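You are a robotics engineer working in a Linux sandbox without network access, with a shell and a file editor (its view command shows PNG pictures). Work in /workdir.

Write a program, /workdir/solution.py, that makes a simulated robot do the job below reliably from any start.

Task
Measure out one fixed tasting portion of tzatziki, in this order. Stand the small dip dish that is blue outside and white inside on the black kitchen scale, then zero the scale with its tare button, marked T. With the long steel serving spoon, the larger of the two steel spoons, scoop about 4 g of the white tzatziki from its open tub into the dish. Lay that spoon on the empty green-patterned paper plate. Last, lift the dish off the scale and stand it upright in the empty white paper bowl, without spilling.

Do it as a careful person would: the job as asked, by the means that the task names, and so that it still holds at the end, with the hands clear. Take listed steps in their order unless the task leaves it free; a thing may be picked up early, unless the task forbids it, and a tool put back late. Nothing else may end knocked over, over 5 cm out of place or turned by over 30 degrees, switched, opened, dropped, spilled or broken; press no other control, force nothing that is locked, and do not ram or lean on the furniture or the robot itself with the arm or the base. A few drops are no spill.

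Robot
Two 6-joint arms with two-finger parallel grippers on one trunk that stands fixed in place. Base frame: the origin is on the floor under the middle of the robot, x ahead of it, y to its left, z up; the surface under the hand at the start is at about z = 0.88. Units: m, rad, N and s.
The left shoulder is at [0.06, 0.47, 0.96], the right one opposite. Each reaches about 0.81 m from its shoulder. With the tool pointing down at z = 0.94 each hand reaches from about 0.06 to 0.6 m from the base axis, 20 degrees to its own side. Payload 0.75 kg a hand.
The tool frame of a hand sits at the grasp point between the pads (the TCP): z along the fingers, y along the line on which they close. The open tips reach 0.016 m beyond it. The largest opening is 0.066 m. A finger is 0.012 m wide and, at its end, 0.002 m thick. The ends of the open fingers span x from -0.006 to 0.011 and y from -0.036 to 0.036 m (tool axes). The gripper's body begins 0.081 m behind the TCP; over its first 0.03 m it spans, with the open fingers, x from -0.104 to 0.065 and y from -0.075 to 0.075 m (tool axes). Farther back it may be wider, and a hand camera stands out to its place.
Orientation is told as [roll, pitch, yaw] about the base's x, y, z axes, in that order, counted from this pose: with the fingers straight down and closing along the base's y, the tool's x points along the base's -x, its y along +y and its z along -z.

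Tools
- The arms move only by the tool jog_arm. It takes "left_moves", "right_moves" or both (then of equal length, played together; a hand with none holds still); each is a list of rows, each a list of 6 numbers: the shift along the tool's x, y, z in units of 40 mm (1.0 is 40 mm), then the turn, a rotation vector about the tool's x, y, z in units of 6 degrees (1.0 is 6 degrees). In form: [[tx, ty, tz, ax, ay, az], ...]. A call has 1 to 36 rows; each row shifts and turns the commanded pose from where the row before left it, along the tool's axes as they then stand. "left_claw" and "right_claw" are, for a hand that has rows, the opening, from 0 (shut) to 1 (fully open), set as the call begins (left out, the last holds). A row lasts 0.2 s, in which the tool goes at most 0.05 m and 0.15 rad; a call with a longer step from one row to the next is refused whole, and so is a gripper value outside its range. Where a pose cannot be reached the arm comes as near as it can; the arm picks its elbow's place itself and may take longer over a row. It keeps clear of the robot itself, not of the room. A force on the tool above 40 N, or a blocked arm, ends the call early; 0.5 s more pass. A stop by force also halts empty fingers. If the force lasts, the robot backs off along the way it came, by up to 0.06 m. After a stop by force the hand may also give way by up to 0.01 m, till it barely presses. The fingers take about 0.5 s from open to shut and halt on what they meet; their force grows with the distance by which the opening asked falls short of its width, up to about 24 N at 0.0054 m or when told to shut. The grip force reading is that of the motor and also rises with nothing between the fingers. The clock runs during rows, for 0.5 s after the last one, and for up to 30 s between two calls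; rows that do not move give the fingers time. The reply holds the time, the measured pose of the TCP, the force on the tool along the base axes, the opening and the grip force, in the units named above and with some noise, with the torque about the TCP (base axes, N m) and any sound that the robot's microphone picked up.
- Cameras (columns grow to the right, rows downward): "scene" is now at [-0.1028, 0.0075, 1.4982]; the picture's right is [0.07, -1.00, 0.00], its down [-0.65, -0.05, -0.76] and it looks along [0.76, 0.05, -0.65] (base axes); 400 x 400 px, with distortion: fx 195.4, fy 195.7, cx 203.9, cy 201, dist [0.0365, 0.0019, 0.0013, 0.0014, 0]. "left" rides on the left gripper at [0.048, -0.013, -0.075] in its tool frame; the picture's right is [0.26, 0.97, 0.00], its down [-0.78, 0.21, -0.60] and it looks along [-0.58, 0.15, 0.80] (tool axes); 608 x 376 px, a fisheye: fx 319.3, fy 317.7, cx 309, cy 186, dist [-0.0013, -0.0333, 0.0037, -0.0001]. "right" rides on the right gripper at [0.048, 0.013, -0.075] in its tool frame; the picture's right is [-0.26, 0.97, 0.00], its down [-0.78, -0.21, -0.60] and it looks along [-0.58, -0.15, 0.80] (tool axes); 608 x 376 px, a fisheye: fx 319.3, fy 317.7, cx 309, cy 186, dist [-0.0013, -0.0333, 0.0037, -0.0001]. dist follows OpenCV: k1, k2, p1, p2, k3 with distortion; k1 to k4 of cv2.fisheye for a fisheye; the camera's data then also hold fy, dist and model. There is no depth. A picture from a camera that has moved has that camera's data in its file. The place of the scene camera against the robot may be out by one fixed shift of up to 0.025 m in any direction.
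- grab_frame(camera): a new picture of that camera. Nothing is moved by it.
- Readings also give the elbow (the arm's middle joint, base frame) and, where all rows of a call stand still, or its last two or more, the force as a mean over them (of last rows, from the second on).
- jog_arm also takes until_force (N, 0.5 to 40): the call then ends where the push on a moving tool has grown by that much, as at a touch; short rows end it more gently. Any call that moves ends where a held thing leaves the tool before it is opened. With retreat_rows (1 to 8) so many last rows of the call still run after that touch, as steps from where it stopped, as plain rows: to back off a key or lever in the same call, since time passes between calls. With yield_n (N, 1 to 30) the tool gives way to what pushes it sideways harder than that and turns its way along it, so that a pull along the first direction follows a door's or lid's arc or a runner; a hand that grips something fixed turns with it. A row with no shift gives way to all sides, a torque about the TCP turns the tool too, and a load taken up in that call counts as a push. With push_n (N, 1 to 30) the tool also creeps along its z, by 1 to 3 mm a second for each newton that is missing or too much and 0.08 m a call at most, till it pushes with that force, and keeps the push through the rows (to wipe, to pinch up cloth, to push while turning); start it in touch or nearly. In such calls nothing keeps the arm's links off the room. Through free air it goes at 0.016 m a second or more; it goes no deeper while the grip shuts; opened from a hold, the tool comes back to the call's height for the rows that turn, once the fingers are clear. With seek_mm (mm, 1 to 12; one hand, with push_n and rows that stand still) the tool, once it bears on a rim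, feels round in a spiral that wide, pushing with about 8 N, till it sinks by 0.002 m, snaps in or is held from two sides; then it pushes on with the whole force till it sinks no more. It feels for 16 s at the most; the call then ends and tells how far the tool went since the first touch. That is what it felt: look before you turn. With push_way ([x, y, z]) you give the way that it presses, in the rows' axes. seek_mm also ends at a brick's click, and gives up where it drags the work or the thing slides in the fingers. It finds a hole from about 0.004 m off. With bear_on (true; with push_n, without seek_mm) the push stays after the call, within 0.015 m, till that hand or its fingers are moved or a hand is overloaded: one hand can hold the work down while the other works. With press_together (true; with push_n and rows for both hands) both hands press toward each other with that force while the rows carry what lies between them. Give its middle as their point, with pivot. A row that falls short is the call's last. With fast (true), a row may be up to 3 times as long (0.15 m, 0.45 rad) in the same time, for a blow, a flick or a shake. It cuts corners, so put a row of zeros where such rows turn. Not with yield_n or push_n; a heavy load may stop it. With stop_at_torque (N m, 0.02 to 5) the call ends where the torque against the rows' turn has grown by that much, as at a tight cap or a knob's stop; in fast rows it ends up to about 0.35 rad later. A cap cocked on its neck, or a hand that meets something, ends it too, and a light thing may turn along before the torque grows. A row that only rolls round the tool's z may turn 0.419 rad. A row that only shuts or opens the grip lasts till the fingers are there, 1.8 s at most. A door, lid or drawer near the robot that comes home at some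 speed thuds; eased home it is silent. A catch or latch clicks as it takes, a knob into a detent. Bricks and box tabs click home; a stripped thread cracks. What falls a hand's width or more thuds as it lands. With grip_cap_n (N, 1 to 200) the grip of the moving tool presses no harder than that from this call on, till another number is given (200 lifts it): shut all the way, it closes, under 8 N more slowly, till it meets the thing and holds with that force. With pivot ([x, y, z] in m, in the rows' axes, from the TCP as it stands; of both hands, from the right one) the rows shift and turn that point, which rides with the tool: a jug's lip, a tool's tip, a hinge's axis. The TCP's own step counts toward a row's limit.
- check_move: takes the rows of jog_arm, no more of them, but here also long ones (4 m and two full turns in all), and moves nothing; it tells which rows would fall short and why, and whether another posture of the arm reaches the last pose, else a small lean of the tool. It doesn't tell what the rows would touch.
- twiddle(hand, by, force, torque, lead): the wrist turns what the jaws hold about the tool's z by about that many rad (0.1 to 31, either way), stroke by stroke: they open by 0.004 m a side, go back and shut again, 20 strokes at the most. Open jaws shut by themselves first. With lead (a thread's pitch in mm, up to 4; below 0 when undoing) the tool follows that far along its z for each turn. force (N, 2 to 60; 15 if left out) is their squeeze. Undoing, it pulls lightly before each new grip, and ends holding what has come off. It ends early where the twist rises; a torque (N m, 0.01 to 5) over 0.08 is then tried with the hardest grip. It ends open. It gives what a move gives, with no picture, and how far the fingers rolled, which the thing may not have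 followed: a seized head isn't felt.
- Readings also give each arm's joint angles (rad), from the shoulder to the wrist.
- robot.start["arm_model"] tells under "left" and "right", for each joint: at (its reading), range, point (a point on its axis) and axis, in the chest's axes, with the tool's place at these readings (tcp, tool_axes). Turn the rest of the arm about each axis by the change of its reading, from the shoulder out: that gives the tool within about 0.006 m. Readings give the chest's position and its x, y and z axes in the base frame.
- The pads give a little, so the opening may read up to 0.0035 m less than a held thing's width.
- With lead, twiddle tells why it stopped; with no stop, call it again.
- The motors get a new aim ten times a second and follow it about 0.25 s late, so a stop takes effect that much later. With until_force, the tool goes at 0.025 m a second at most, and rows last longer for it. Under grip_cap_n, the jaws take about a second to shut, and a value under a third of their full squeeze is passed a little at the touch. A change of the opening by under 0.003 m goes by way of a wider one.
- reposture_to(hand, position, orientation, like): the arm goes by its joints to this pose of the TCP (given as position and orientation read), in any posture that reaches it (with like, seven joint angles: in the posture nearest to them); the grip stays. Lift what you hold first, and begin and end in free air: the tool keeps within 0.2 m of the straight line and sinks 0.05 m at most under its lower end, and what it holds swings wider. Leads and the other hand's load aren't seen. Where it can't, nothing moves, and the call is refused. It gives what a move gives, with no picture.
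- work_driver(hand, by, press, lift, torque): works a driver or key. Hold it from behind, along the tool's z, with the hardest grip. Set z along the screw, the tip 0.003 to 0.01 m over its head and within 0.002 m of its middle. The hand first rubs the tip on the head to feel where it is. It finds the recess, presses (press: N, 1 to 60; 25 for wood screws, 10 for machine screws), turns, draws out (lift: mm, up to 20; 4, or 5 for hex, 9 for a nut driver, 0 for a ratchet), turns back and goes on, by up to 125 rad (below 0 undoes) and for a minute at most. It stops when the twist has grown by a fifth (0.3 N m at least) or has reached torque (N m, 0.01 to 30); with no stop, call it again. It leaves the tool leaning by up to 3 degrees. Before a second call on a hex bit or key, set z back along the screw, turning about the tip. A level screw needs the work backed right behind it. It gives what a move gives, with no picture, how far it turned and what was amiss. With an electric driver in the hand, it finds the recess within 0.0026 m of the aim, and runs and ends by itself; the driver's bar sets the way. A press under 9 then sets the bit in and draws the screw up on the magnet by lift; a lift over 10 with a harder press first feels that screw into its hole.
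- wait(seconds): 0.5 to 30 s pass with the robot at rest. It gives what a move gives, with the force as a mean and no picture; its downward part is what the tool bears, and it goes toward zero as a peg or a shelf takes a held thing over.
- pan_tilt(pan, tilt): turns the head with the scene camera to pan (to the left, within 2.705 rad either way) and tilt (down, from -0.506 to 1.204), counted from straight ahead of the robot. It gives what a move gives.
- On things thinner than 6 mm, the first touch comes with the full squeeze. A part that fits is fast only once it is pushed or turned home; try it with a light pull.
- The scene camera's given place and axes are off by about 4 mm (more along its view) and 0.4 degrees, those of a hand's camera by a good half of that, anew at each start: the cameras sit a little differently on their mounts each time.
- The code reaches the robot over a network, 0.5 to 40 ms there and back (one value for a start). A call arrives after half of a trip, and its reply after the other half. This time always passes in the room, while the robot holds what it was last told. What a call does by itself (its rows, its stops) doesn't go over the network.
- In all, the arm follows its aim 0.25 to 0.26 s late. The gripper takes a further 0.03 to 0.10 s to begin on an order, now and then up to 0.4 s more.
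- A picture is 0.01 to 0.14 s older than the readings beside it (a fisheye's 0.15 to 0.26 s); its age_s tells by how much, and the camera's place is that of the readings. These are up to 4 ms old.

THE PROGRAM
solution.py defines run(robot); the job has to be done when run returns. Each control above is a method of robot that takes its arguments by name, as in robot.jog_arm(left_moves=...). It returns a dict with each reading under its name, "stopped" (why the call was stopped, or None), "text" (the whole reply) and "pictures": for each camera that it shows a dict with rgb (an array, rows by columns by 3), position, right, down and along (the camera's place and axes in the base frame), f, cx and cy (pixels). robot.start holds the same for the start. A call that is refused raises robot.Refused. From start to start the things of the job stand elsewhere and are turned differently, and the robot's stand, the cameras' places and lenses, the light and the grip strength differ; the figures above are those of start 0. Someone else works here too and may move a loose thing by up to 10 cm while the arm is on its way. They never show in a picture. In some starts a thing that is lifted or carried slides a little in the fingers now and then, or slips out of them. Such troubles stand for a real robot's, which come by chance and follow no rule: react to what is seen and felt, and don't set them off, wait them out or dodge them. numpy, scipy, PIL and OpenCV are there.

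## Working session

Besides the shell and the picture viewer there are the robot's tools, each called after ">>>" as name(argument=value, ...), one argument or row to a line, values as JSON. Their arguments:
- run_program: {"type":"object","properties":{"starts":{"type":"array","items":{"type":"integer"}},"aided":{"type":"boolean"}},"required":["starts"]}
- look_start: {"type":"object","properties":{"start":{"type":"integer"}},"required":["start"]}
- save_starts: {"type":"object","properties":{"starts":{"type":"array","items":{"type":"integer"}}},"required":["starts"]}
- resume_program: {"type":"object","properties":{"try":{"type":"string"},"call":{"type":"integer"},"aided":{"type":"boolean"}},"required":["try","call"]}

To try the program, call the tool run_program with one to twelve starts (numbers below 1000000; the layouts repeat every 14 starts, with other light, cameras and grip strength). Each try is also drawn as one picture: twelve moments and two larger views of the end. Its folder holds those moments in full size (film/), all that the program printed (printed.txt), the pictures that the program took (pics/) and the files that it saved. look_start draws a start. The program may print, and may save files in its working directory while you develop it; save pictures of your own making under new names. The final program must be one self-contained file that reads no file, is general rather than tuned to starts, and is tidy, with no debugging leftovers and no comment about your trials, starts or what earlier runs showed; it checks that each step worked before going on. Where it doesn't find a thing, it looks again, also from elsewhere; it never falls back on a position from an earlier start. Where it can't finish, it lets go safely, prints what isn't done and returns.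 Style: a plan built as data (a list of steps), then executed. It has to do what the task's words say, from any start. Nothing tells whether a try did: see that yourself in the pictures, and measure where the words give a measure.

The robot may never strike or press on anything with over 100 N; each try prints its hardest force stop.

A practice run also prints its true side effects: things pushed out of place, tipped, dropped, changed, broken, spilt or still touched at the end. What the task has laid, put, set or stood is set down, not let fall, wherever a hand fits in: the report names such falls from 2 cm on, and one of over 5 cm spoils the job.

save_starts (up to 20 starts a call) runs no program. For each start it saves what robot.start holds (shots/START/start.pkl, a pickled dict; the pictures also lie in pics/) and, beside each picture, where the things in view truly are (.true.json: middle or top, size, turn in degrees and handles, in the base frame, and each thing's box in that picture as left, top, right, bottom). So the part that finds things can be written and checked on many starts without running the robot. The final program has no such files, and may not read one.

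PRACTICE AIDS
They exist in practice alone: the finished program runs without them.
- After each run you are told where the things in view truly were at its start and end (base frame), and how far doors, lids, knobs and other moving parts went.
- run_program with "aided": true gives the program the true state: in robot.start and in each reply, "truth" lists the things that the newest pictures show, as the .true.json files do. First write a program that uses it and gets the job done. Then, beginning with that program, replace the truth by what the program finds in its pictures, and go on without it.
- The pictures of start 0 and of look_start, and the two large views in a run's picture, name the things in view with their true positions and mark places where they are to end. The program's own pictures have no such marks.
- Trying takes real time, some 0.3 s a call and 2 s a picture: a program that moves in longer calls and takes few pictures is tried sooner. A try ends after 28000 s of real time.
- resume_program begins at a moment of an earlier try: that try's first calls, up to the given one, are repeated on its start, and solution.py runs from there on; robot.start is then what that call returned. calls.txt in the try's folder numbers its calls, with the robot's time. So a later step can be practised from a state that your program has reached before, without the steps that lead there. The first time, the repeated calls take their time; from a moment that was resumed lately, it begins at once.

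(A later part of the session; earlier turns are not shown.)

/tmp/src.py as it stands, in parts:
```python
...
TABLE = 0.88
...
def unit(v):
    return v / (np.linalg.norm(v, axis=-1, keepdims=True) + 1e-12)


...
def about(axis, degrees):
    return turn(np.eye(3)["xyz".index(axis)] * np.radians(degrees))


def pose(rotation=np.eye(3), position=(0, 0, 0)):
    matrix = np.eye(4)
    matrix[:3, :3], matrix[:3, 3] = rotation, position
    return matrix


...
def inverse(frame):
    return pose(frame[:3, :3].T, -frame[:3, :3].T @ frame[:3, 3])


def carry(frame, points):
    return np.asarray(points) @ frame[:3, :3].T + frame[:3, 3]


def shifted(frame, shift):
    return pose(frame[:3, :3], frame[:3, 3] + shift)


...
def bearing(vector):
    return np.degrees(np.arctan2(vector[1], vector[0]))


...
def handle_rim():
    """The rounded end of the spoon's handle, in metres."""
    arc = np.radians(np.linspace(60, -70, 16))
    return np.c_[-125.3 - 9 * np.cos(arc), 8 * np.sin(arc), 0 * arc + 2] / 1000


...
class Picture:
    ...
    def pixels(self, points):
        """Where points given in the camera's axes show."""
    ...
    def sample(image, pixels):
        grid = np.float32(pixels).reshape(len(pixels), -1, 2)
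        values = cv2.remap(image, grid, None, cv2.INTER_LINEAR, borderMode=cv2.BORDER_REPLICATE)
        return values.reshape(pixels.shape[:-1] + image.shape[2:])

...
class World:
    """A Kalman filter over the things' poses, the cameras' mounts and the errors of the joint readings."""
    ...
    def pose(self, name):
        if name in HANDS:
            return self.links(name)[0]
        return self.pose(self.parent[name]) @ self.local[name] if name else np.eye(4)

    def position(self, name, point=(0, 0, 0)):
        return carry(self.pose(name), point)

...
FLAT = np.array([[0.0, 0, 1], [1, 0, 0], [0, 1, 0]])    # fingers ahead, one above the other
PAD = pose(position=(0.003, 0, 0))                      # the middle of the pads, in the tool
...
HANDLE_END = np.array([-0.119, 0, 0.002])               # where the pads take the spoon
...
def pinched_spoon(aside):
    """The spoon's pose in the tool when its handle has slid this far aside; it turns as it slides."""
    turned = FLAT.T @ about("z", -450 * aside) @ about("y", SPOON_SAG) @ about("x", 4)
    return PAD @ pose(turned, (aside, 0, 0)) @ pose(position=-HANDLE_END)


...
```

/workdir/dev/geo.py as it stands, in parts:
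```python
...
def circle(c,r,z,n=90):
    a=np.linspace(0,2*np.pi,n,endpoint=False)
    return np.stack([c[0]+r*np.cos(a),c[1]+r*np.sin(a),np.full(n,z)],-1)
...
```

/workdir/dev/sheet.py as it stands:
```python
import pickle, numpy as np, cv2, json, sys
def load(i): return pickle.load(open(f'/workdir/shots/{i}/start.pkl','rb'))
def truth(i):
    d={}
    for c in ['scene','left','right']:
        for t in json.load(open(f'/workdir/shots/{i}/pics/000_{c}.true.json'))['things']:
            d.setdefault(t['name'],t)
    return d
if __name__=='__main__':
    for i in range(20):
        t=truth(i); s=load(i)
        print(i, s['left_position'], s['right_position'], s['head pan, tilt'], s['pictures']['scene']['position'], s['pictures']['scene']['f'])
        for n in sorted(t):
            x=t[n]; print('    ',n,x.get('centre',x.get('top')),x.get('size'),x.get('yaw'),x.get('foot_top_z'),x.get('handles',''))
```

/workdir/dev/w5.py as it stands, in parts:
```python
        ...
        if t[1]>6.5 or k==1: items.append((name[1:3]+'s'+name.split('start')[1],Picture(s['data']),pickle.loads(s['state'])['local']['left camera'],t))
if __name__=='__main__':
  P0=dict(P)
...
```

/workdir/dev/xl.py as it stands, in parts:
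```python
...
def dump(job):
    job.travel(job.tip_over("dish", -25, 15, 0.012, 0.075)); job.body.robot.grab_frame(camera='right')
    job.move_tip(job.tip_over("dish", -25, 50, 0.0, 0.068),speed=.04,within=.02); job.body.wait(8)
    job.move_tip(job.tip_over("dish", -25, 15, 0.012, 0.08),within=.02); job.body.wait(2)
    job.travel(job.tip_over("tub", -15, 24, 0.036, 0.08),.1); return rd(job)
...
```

View /workdir/view/a.png

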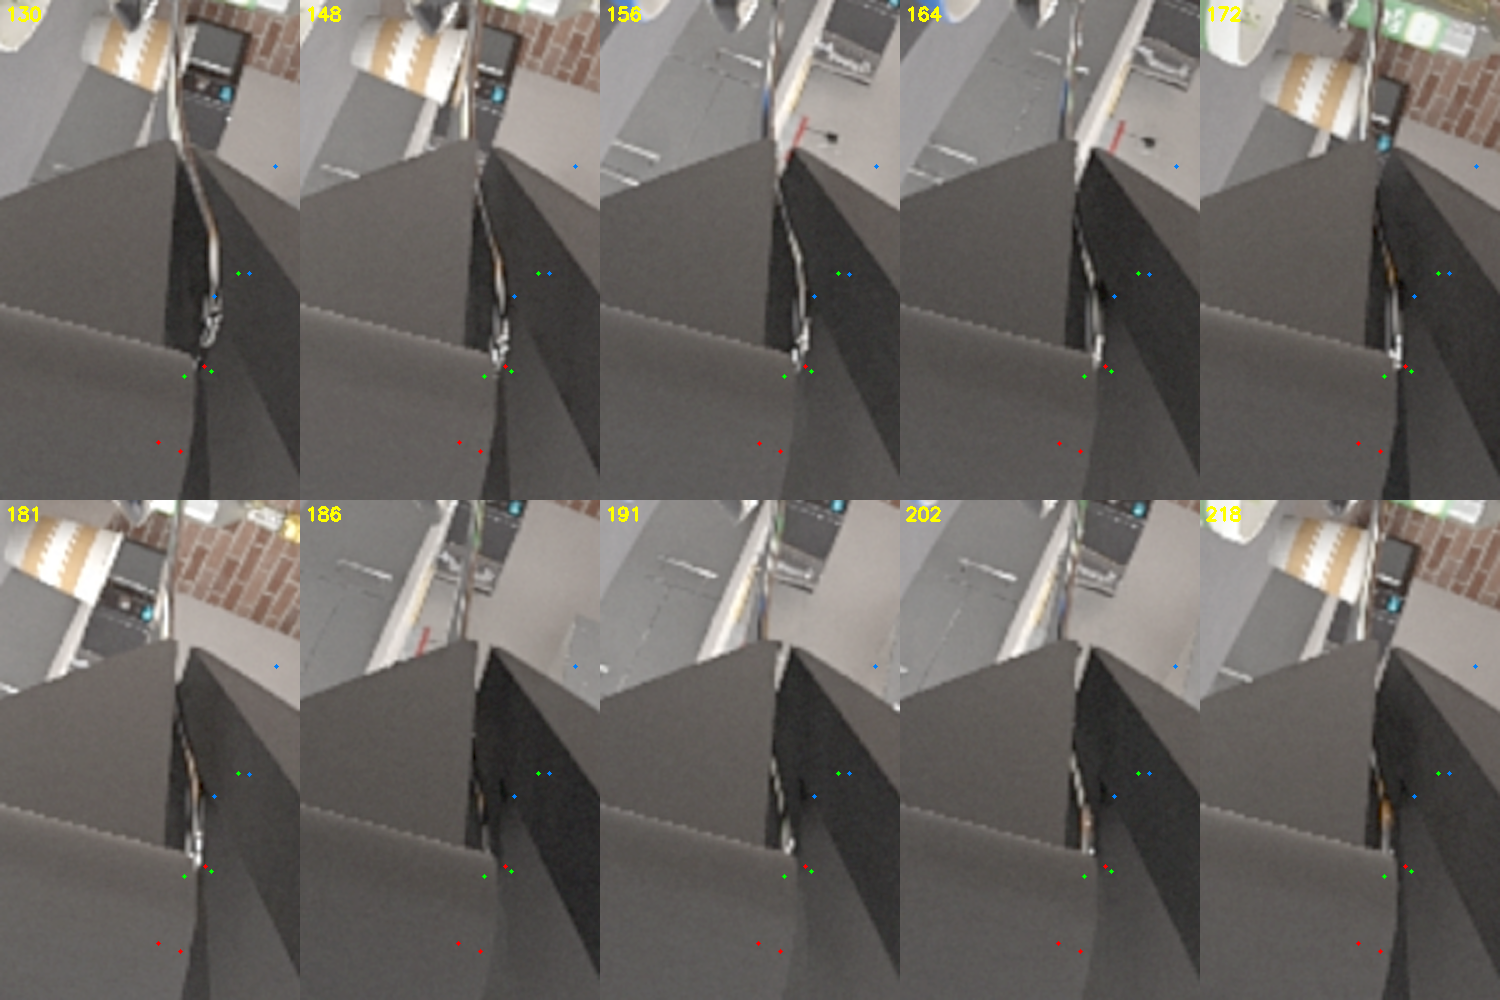

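```bash
cd /workdir/dev; cat > h2.py <<'EOF'
from off import *
import re
D=[]
def _true(n,t):
    c=np.array(t['centre']); yaw=t['yaw']+(90 if n=='scale' else 0)
    if n=='spoon':
        R=about('z',yaw)@about('y',t.get('tilt',0)); return pose(R,c-R@[0,0,.0105])
    return pose(about('z',yaw),[c[0],c[1],TABLE])
for d in sorted(glob.glob('/workdir/runs/063_start*')+glob.glob('/workdir/runs/061_start*')+glob.glob('/workdir/runs/055_start*')):
    L=pickle.load(open(d+'/log.pkl','rb')); w=World(load(int(d.split('start')[1])%14))
    for h,c in pickle.load(open(sorted(glob.glob(d+'/state_*.pkl'))[0],'rb'))['chains'].items(): w.chains[h].__dict__.update(c)
    last=None; ts=None; ng=0
    for line in open(d+'/printed.txt'):
        m=re.match(r'  L(\d+) ',line)
        if m: last=int(m[1]); ts=L[last]['truth'].get('kitchen scale') or ts
        if 'checkpoint regrip' in line: ng+=1
        if line.startswith('  handle'):
            r=L[last]; t=r['truth'].get('serving spoon'); w.__dict__.update(pickle.loads(r['before']))
            if not t or w.opening['left']<.0007: continue
            S=inverse(w.pose('left'))@shifted(_true('spoon',t),w.position('scale')-_true('scale',ts)[:3,3])
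            data=dict(r['data'])
            D.append(dict(run=d[14:],i=last,t=r['time'],est=float(line.split()[1]),true=(carry(S,HANDLE_END)-PAD[:3,3])*1000,yaw=bearing(FLAT@S[:3,0]),cam=w.local['left camera'],data=data,w=w.opening['left'],ng=ng))
pickle.dump(D,open('/tmp/handles.pkl','wb')); print(len(D))
for run in sorted({d['run'] for d in D}):
    if run[:3]=='055': continue
    E=[d for d in D if d['run']==run]
    print(run,' '.join('[%d: x%+.0f z%+.0f]'%(g,np.mean([d['true'][0]-d['est'] for d in E if d['ng']==g]),np.mean([d['true'][2] for d in E if d['ng']==g])) for g in sorted({d['ng'] for d in E})))
EOF
python3 h2.py; sed -n 1,75p src/c_picture.py
```

```text
1494
061_start1 [0: x+3 z+1] [1: x+1 z-1] [2: x+1 z-2] [3: x+0 z-1] [4: x-0 z-1]
061_start13 [0: x+5 z+5] [1: x+5 z+4] [2: x+6 z+5] [3: x+4 z+4] [4: x+5 z+3]
061_start4 [0: x-4 z+7] [1: x-2 z+6] [2: x-1 z+5] [3: x-2 z+6] [4: x-2 z+5]
061_start6 [0: x-0 z+1] [1: x+1 z+0] [2: x+1 z-1] [3: x+2 z-1] [4: x+2 z-1]
061_start9 [0: x+1 z+1] [1: x+0 z+2] [2: x+1 z+1] [3: x+0 z+1] [4: x+1 z+1]
063_start1 [0: x-1 z-0] [1: x-2 z+1] [2: x-3 z+1] [3: x-3 z+2] [4: x-4 z+3] [5: x-3 z+2]
063_start10 [0: x+1 z+2] [1: x+1 z+3] [2: x-1 z+3] [3: x-0 z+5]
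063_start11 [0: x-0 z+3] [1: x+1 z+4] [2: x+2 z+3]
063_start12 [0: x-0 z+2] [1: x-0 z+2] [2: x-1 z+2] [3: x-1 z+3] [4: x-2 z+3]
063_start13 [0: x+2 z+2] [1: x+5 z+0] [2: x+4 z-0] [3: x+4 z-1] [4: x+4 z+0]
063_start14 [0: x+4 z-0] [1: x+2 z-0] [2: x+1 z+1] [3: x+2 z+1] [4: x+0 z+2] [5: x+0 z+3] [6: x-0 z+3] [7: x+0 z+4] [8: x-0 z+4]
063_start18 [0: x+1 z+0] [1: x-0 z+2] [2: x-0 z+3] [3: x-1 z+3] [4: x-0 z+3] [5: x+0 z+4] [6: x-1 z+4] [7: x-1 z+3]
063_start2 [0: x-2 z+1] [1: x-2 z+1] [2: x-3 z+2] [3: x-2 z+2] [4: x-2 z+1] [5: x-2 z+2]
063_start3 [0: x-5 z+2] [1: x-6 z+2] [2: x-6 z-2]
063_start5 [0: x+1 z+0] [1: x-0 z+2] [2: x+0 z+2] [3: x-0 z+3] [4: x-0 z+2] [5: x-6 z+2]
063_start8 [0: x+1 z-1] [1: x+1 z+1] [2: x-0 z+3] [3: x+0 z+1] [4: x-0 z+2] [5: x+1 z+2] [6: x-0 z+2] [7: x+1 z+2]
063_start9 [0: x-2 z+0] [1: x-2 z+1] [2: x-2 z+2] [3: x-3 z+4] [4: x-2 z+3]


# ---------------------------------------------------------------- finding outlines in a picture

class Sighting:
    """A thing's pose in a camera; misfit + weights @ (twist from that pose) is white noise."""

    def __init__(self, name, frame, weights, misfit, support):
        self.name, self.frame, self.weights, self.misfit, self.support = name, frame, weights, misfit, support


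class Picture:
    DIRECTIONS = 12

    def __init__(self, data):
        self.data = data
        self.rgb = cv2.GaussianBlur(np.float32(data["rgb"]), (0, 0), 0.6)
        self.white = self.rgb.min(2)
        self.height, self.width = self.white.shape
        self.free = np.zeros(self.white.shape, np.uint8)
        radius = 330 if data["model"] == "fisheye" else 1000
        cv2.circle(self.free, (round(data["cx"]), round(data["cy"])), radius, 1, -1)
        cv2.rectangle(self.free, (0, 0), (self.width - 1, self.height - 1), 0, 5)
        level = np.log(cv2.GaussianBlur(self.white, (0, 0), 0.6) + 15)
        self.slope = np.dstack([cv2.Sobel(level, cv2.CV_32F, 1 - i, i, scale=1 / 8) for i in (0, 1)])
        self.distances = None
        self.random = np.random.default_rng(0)

    def pixels(self, points):
        """Where points given in the camera's axes show."""
        x, y, z = np.moveaxis(points, -1, 0)
        k = self.data["dist"]
        if self.data["model"] == "fisheye":
            radius = np.hypot(x, y) + 1e-9
            angle = np.arctan2(radius, z)
            s = np.minimum(angle * angle, 2)
            gain = angle * (1 + s * (k[0] + s * (k[1] + s * (k[2] + s * k[3])))) / radius
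            x, y = x * gain, y * gain
        else:
            x, y = x / np.maximum(z, 0.05), y / np.maximum(z, 0.05)
            s = x * x + y * y
            gain = 1 + s * (k[0] + s * (k[1] + s * k[4]))
            x, y = (x * gain + 2 * k[2] * x * y + k[3] * (s + 2 * x * x),
                    y * gain + 2 * k[3] * x * y + k[2] * (s + 2 * y * y))
        return np.stack([self.data["f"] * x + self.data["cx"], self.data["fy"] * y + self.data["cy"]], -1)

    def cells(self, pixels):
        return (np.clip(pixels[..., 1] + 0.5, 0, self.height - 1).astype(int),
                np.clip(pixels[..., 0] + 0.5, 0, self.width - 1).astype(int))

    @staticmethod
    def sample(image, pixels):
        grid = np.float32(pixels).reshape(len(pixels), -1, 2)
        values = cv2.remap(image, grid, None, cv2.INTER_LINEAR, borderMode=cv2.BORDER_REPLICATE)
        return values.reshape(pixels.shape[:-1] + image.shape[2:])

    def cover_fingers(self, hand, opening):
        shut, wide = FINGER_COVER
        for corners in shut + (wide - shut) * opening / FULL_OPENING:
            if hand == "right":
                corners[:, 0] = 2 * self.data["cx"] - corners[:, 0]
            cv2.fillPoly(self.free, [np.int32(corners)], 0)
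            cv2.polylines(self.free, [np.int32(corners)], True, 0, 14)

    def cover_link(self, start, end, radius):
        for point in np.linspace(start, end, 12):
            distance = np.linalg.norm(point)
            if point[2] > 0.3 * distance > 0.3 * radius:
                middle = np.int32(self.pixels(point)).tolist()
                cv2.circle(self.free, middle, int(self.data["f"] * radius / distance), 0, -1)

    def in_view(self, name, frame):
        """The share of a thing's outline that the camera can see."""
        return self.free[self.cells(self.pixels(carry(frame, outline(name, frame)[0])))].mean()
```

```bash
cd /workdir/dev; cat > h3.py <<'EOF'
from off import *
D=pickle.load(open('/tmp/handles.pkl','rb'))
def crop(d,mark=None):
    im=cv2.resize(np.array(d['data']['rgb'])[90:230,290:360],None,fx=2.2,fy=2.2,interpolation=cv2.INTER_CUBIC); im=np.uint8(255*(im/255)**.6)
    pic=Picture(d['data']); back=inverse(d['cam'])
    if mark is None: mark=carry(pinched_spoon(d['est']/1000),handle_rim())
    for p in pic.pixels(carry(back,mark))[::3]: cv2.circle(im,tuple(np.int32((p+.5-(290,90))*2.2)),1,(0,255,0),-1)
    cv2.putText(im,'%s:%d'%(d['run'][9:],d['i']),(2,14),0,.5,(255,255,0),1); cv2.putText(im,'%.0f/%.0f z%.0f'%(d['est'],d['true'][0],d['true'][2]),(2,300),0,.5,(255,255,0),1); return im
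def show(ims,n=10):
    while len(ims)%n: ims.append(0*ims[0])
    cv2.imwrite('/workdir/view/a.png',np.vstack([np.hstack(ims[i:i+n]) for i in range(0,len(ims),n)])[...,::-1])
if __name__=='__main__':
    ims=[]
    for run in ('063_start13','063_start14','063_start8'):
        E=sorted([d for d in D if d['run']==run],key=lambda d:d['est']); v=np.array([d['est'] for d in E])
        ims+=[crop(E[np.argmin(abs(v-x))]) for x in np.linspace(v[0],v[-1],10)]
    show(ims)
EOF
python3 h3.py
```

```text
(no output)
```

View /workdir/view/a.png

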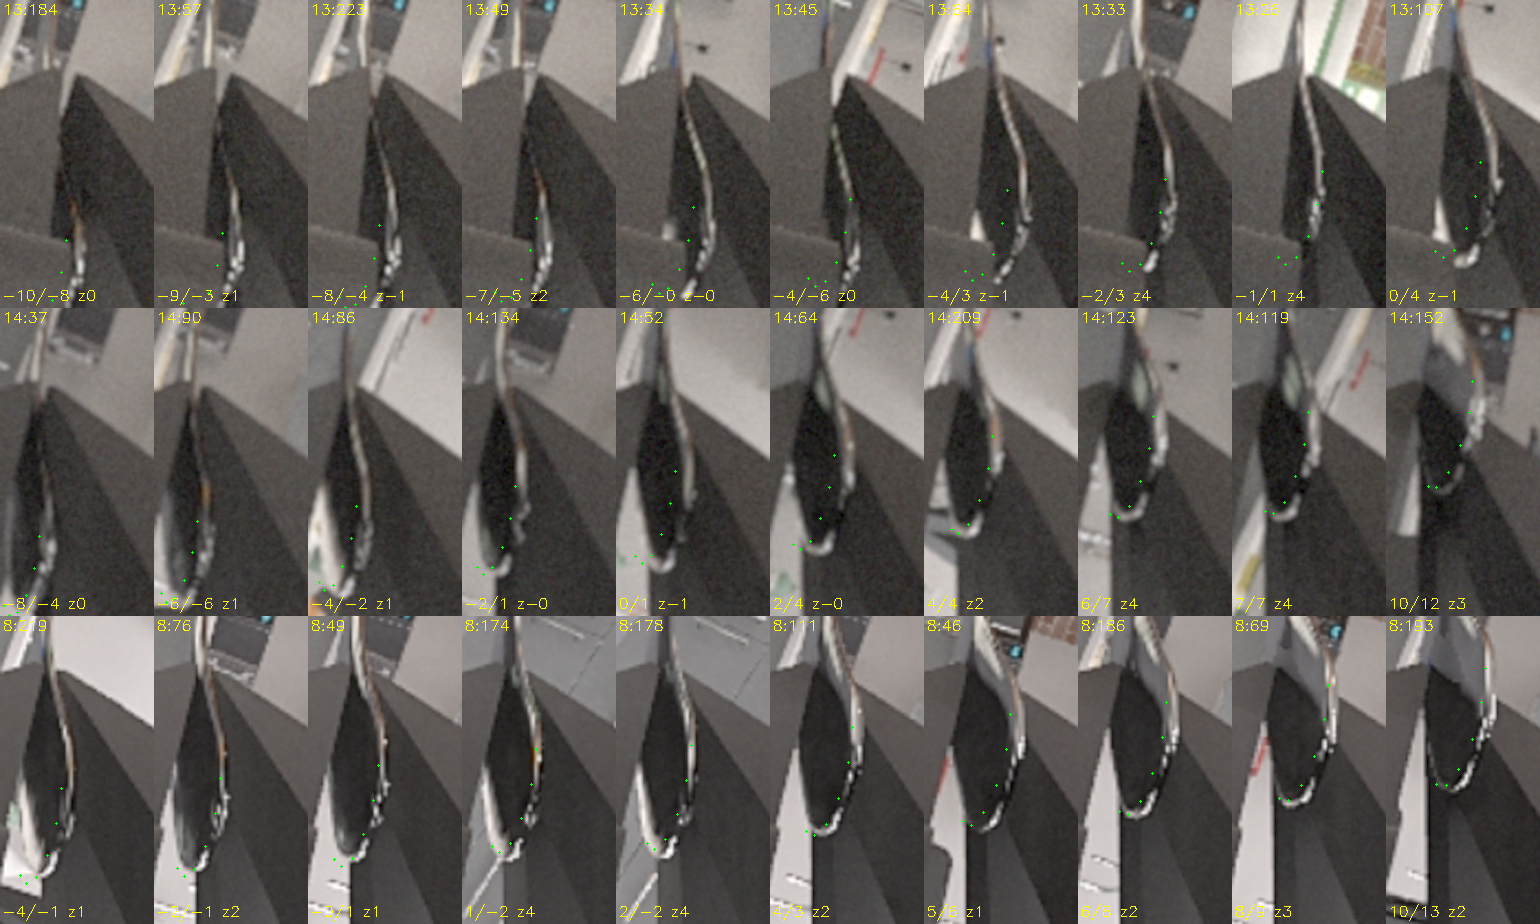

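```bash
cd /workdir/dev; cat > h4.py <<'EOF'
from off import *
from multiprocessing import Pool
D=pickle.load(open('/tmp/handles.pkl','rb'))
asides=np.arange(-0.016,0.022,0.0005); lifts=np.arange(-.001,.0036,.0002)
def tmpl():
    arc=np.radians(np.linspace(90,-70,20)); e=np.c_[np.linspace(-95,-124,24),np.full(24,8),np.full(24,2)]
    return np.vstack([e,np.c_[-125.3-9*np.cos(arc),8*np.sin(arc),0*arc+2]])/1000
T=tmpl()
def per_point(pic,curves):
    at=pic.pixels(curves); across=4*unit(np.gradient(at,axis=1))[...,::-1]*[1,-1]
    on,*sides=(np.log(pic.sample(pic.white,at+s*across)+15) for s in (0,1,-1)); return np.clip(on-np.maximum(*sides),-.2,.6)
def f(k):
    d=D[k]; pic=Picture(d['data']); back=inverse(d['cam']); rims=np.array([carry(pinched_spoon(a),T) for a in asides])
    return np.float16([per_point(pic,carry(back,rims+(0,l,0))) for l in lifts])
if __name__=='__main__':
    with Pool(8) as p: G=np.array(p.map(f,range(len(D)),20))
    np.save('/tmp/G.npy',G); print(G.shape)
    # mean per-point response at the best rim match, by offset class
    est=np.array([d['est'] for d in D]); R=G[...,28:].astype(np.float32).mean(-1)
    for lo,hi in((-12,-5),(-5,-1),(-1,3),(3,12)):
        ks=[k for k in range(len(D)) if lo<=est[k]<hi]; out=[]; ls=[]
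        for k in ks:
            a=np.argmin(abs(asides*1000-est[k])); l=R[k,:,a].argmax(); out.append(G[k,l,a]); ls.append(lifts[l])
        print(lo,hi,len(ks),'lift %.1f+-%.1f'%(np.mean(ls)*1e3,np.std(ls)*1e3),np.int32(100*np.mean(np.float32(out),0)))
EOF
nproc; time python3 h4.py
```

```text
2
(1494, 23, 76, 44)
-12 -5 55 lift 1.4+-0.8 [ -5   0  11  21  19   6  -3  -8  -9  -9 -11 -11 -12 -12 -11 -11 -10  -8  -3  -2   2   6   9  12   8   3  12  18  35  51  52  51  47  39  20  40  40  30  13   1   2   4   1  -3]
-5 -1 463 lift 0.8+-0.7 [-10 -12 -12 -12 -13 -13 -12 -10  -8  -7  -5   0   4   6   8   9  12  14  17  21  26  32  36  37  32  24  18  22  33  44  37  41  46  35  17  46  48  41  27  20   2   6   7   3]
-1 3 603 lift 0.5+-0.5 [ -4  -5  -6  -7  -8  -9  -9  -9 -10 -11 -12 -12 -10  -8  -6  -3   0   5  10  14  19  23  26  26  22  19  20  25  34  46  48  39  36  36  16  41  57  48  30  18  15  11  18  16]
3 12 373 lift 0.4+-0.5 [ -3  -4  -5  -5  -5  -6  -7  -8  -8  -9 -10 -11 -12 -12 -12 -11 -11 -12 -14 -14 -13  -9  -4  -1   0   3  18  29  41  54  58  54  43  30  -4  31  58  55  48  49  49  45  22  15]
real	0m18.434s
user	0m33.880s
sys	0m1.419s
```

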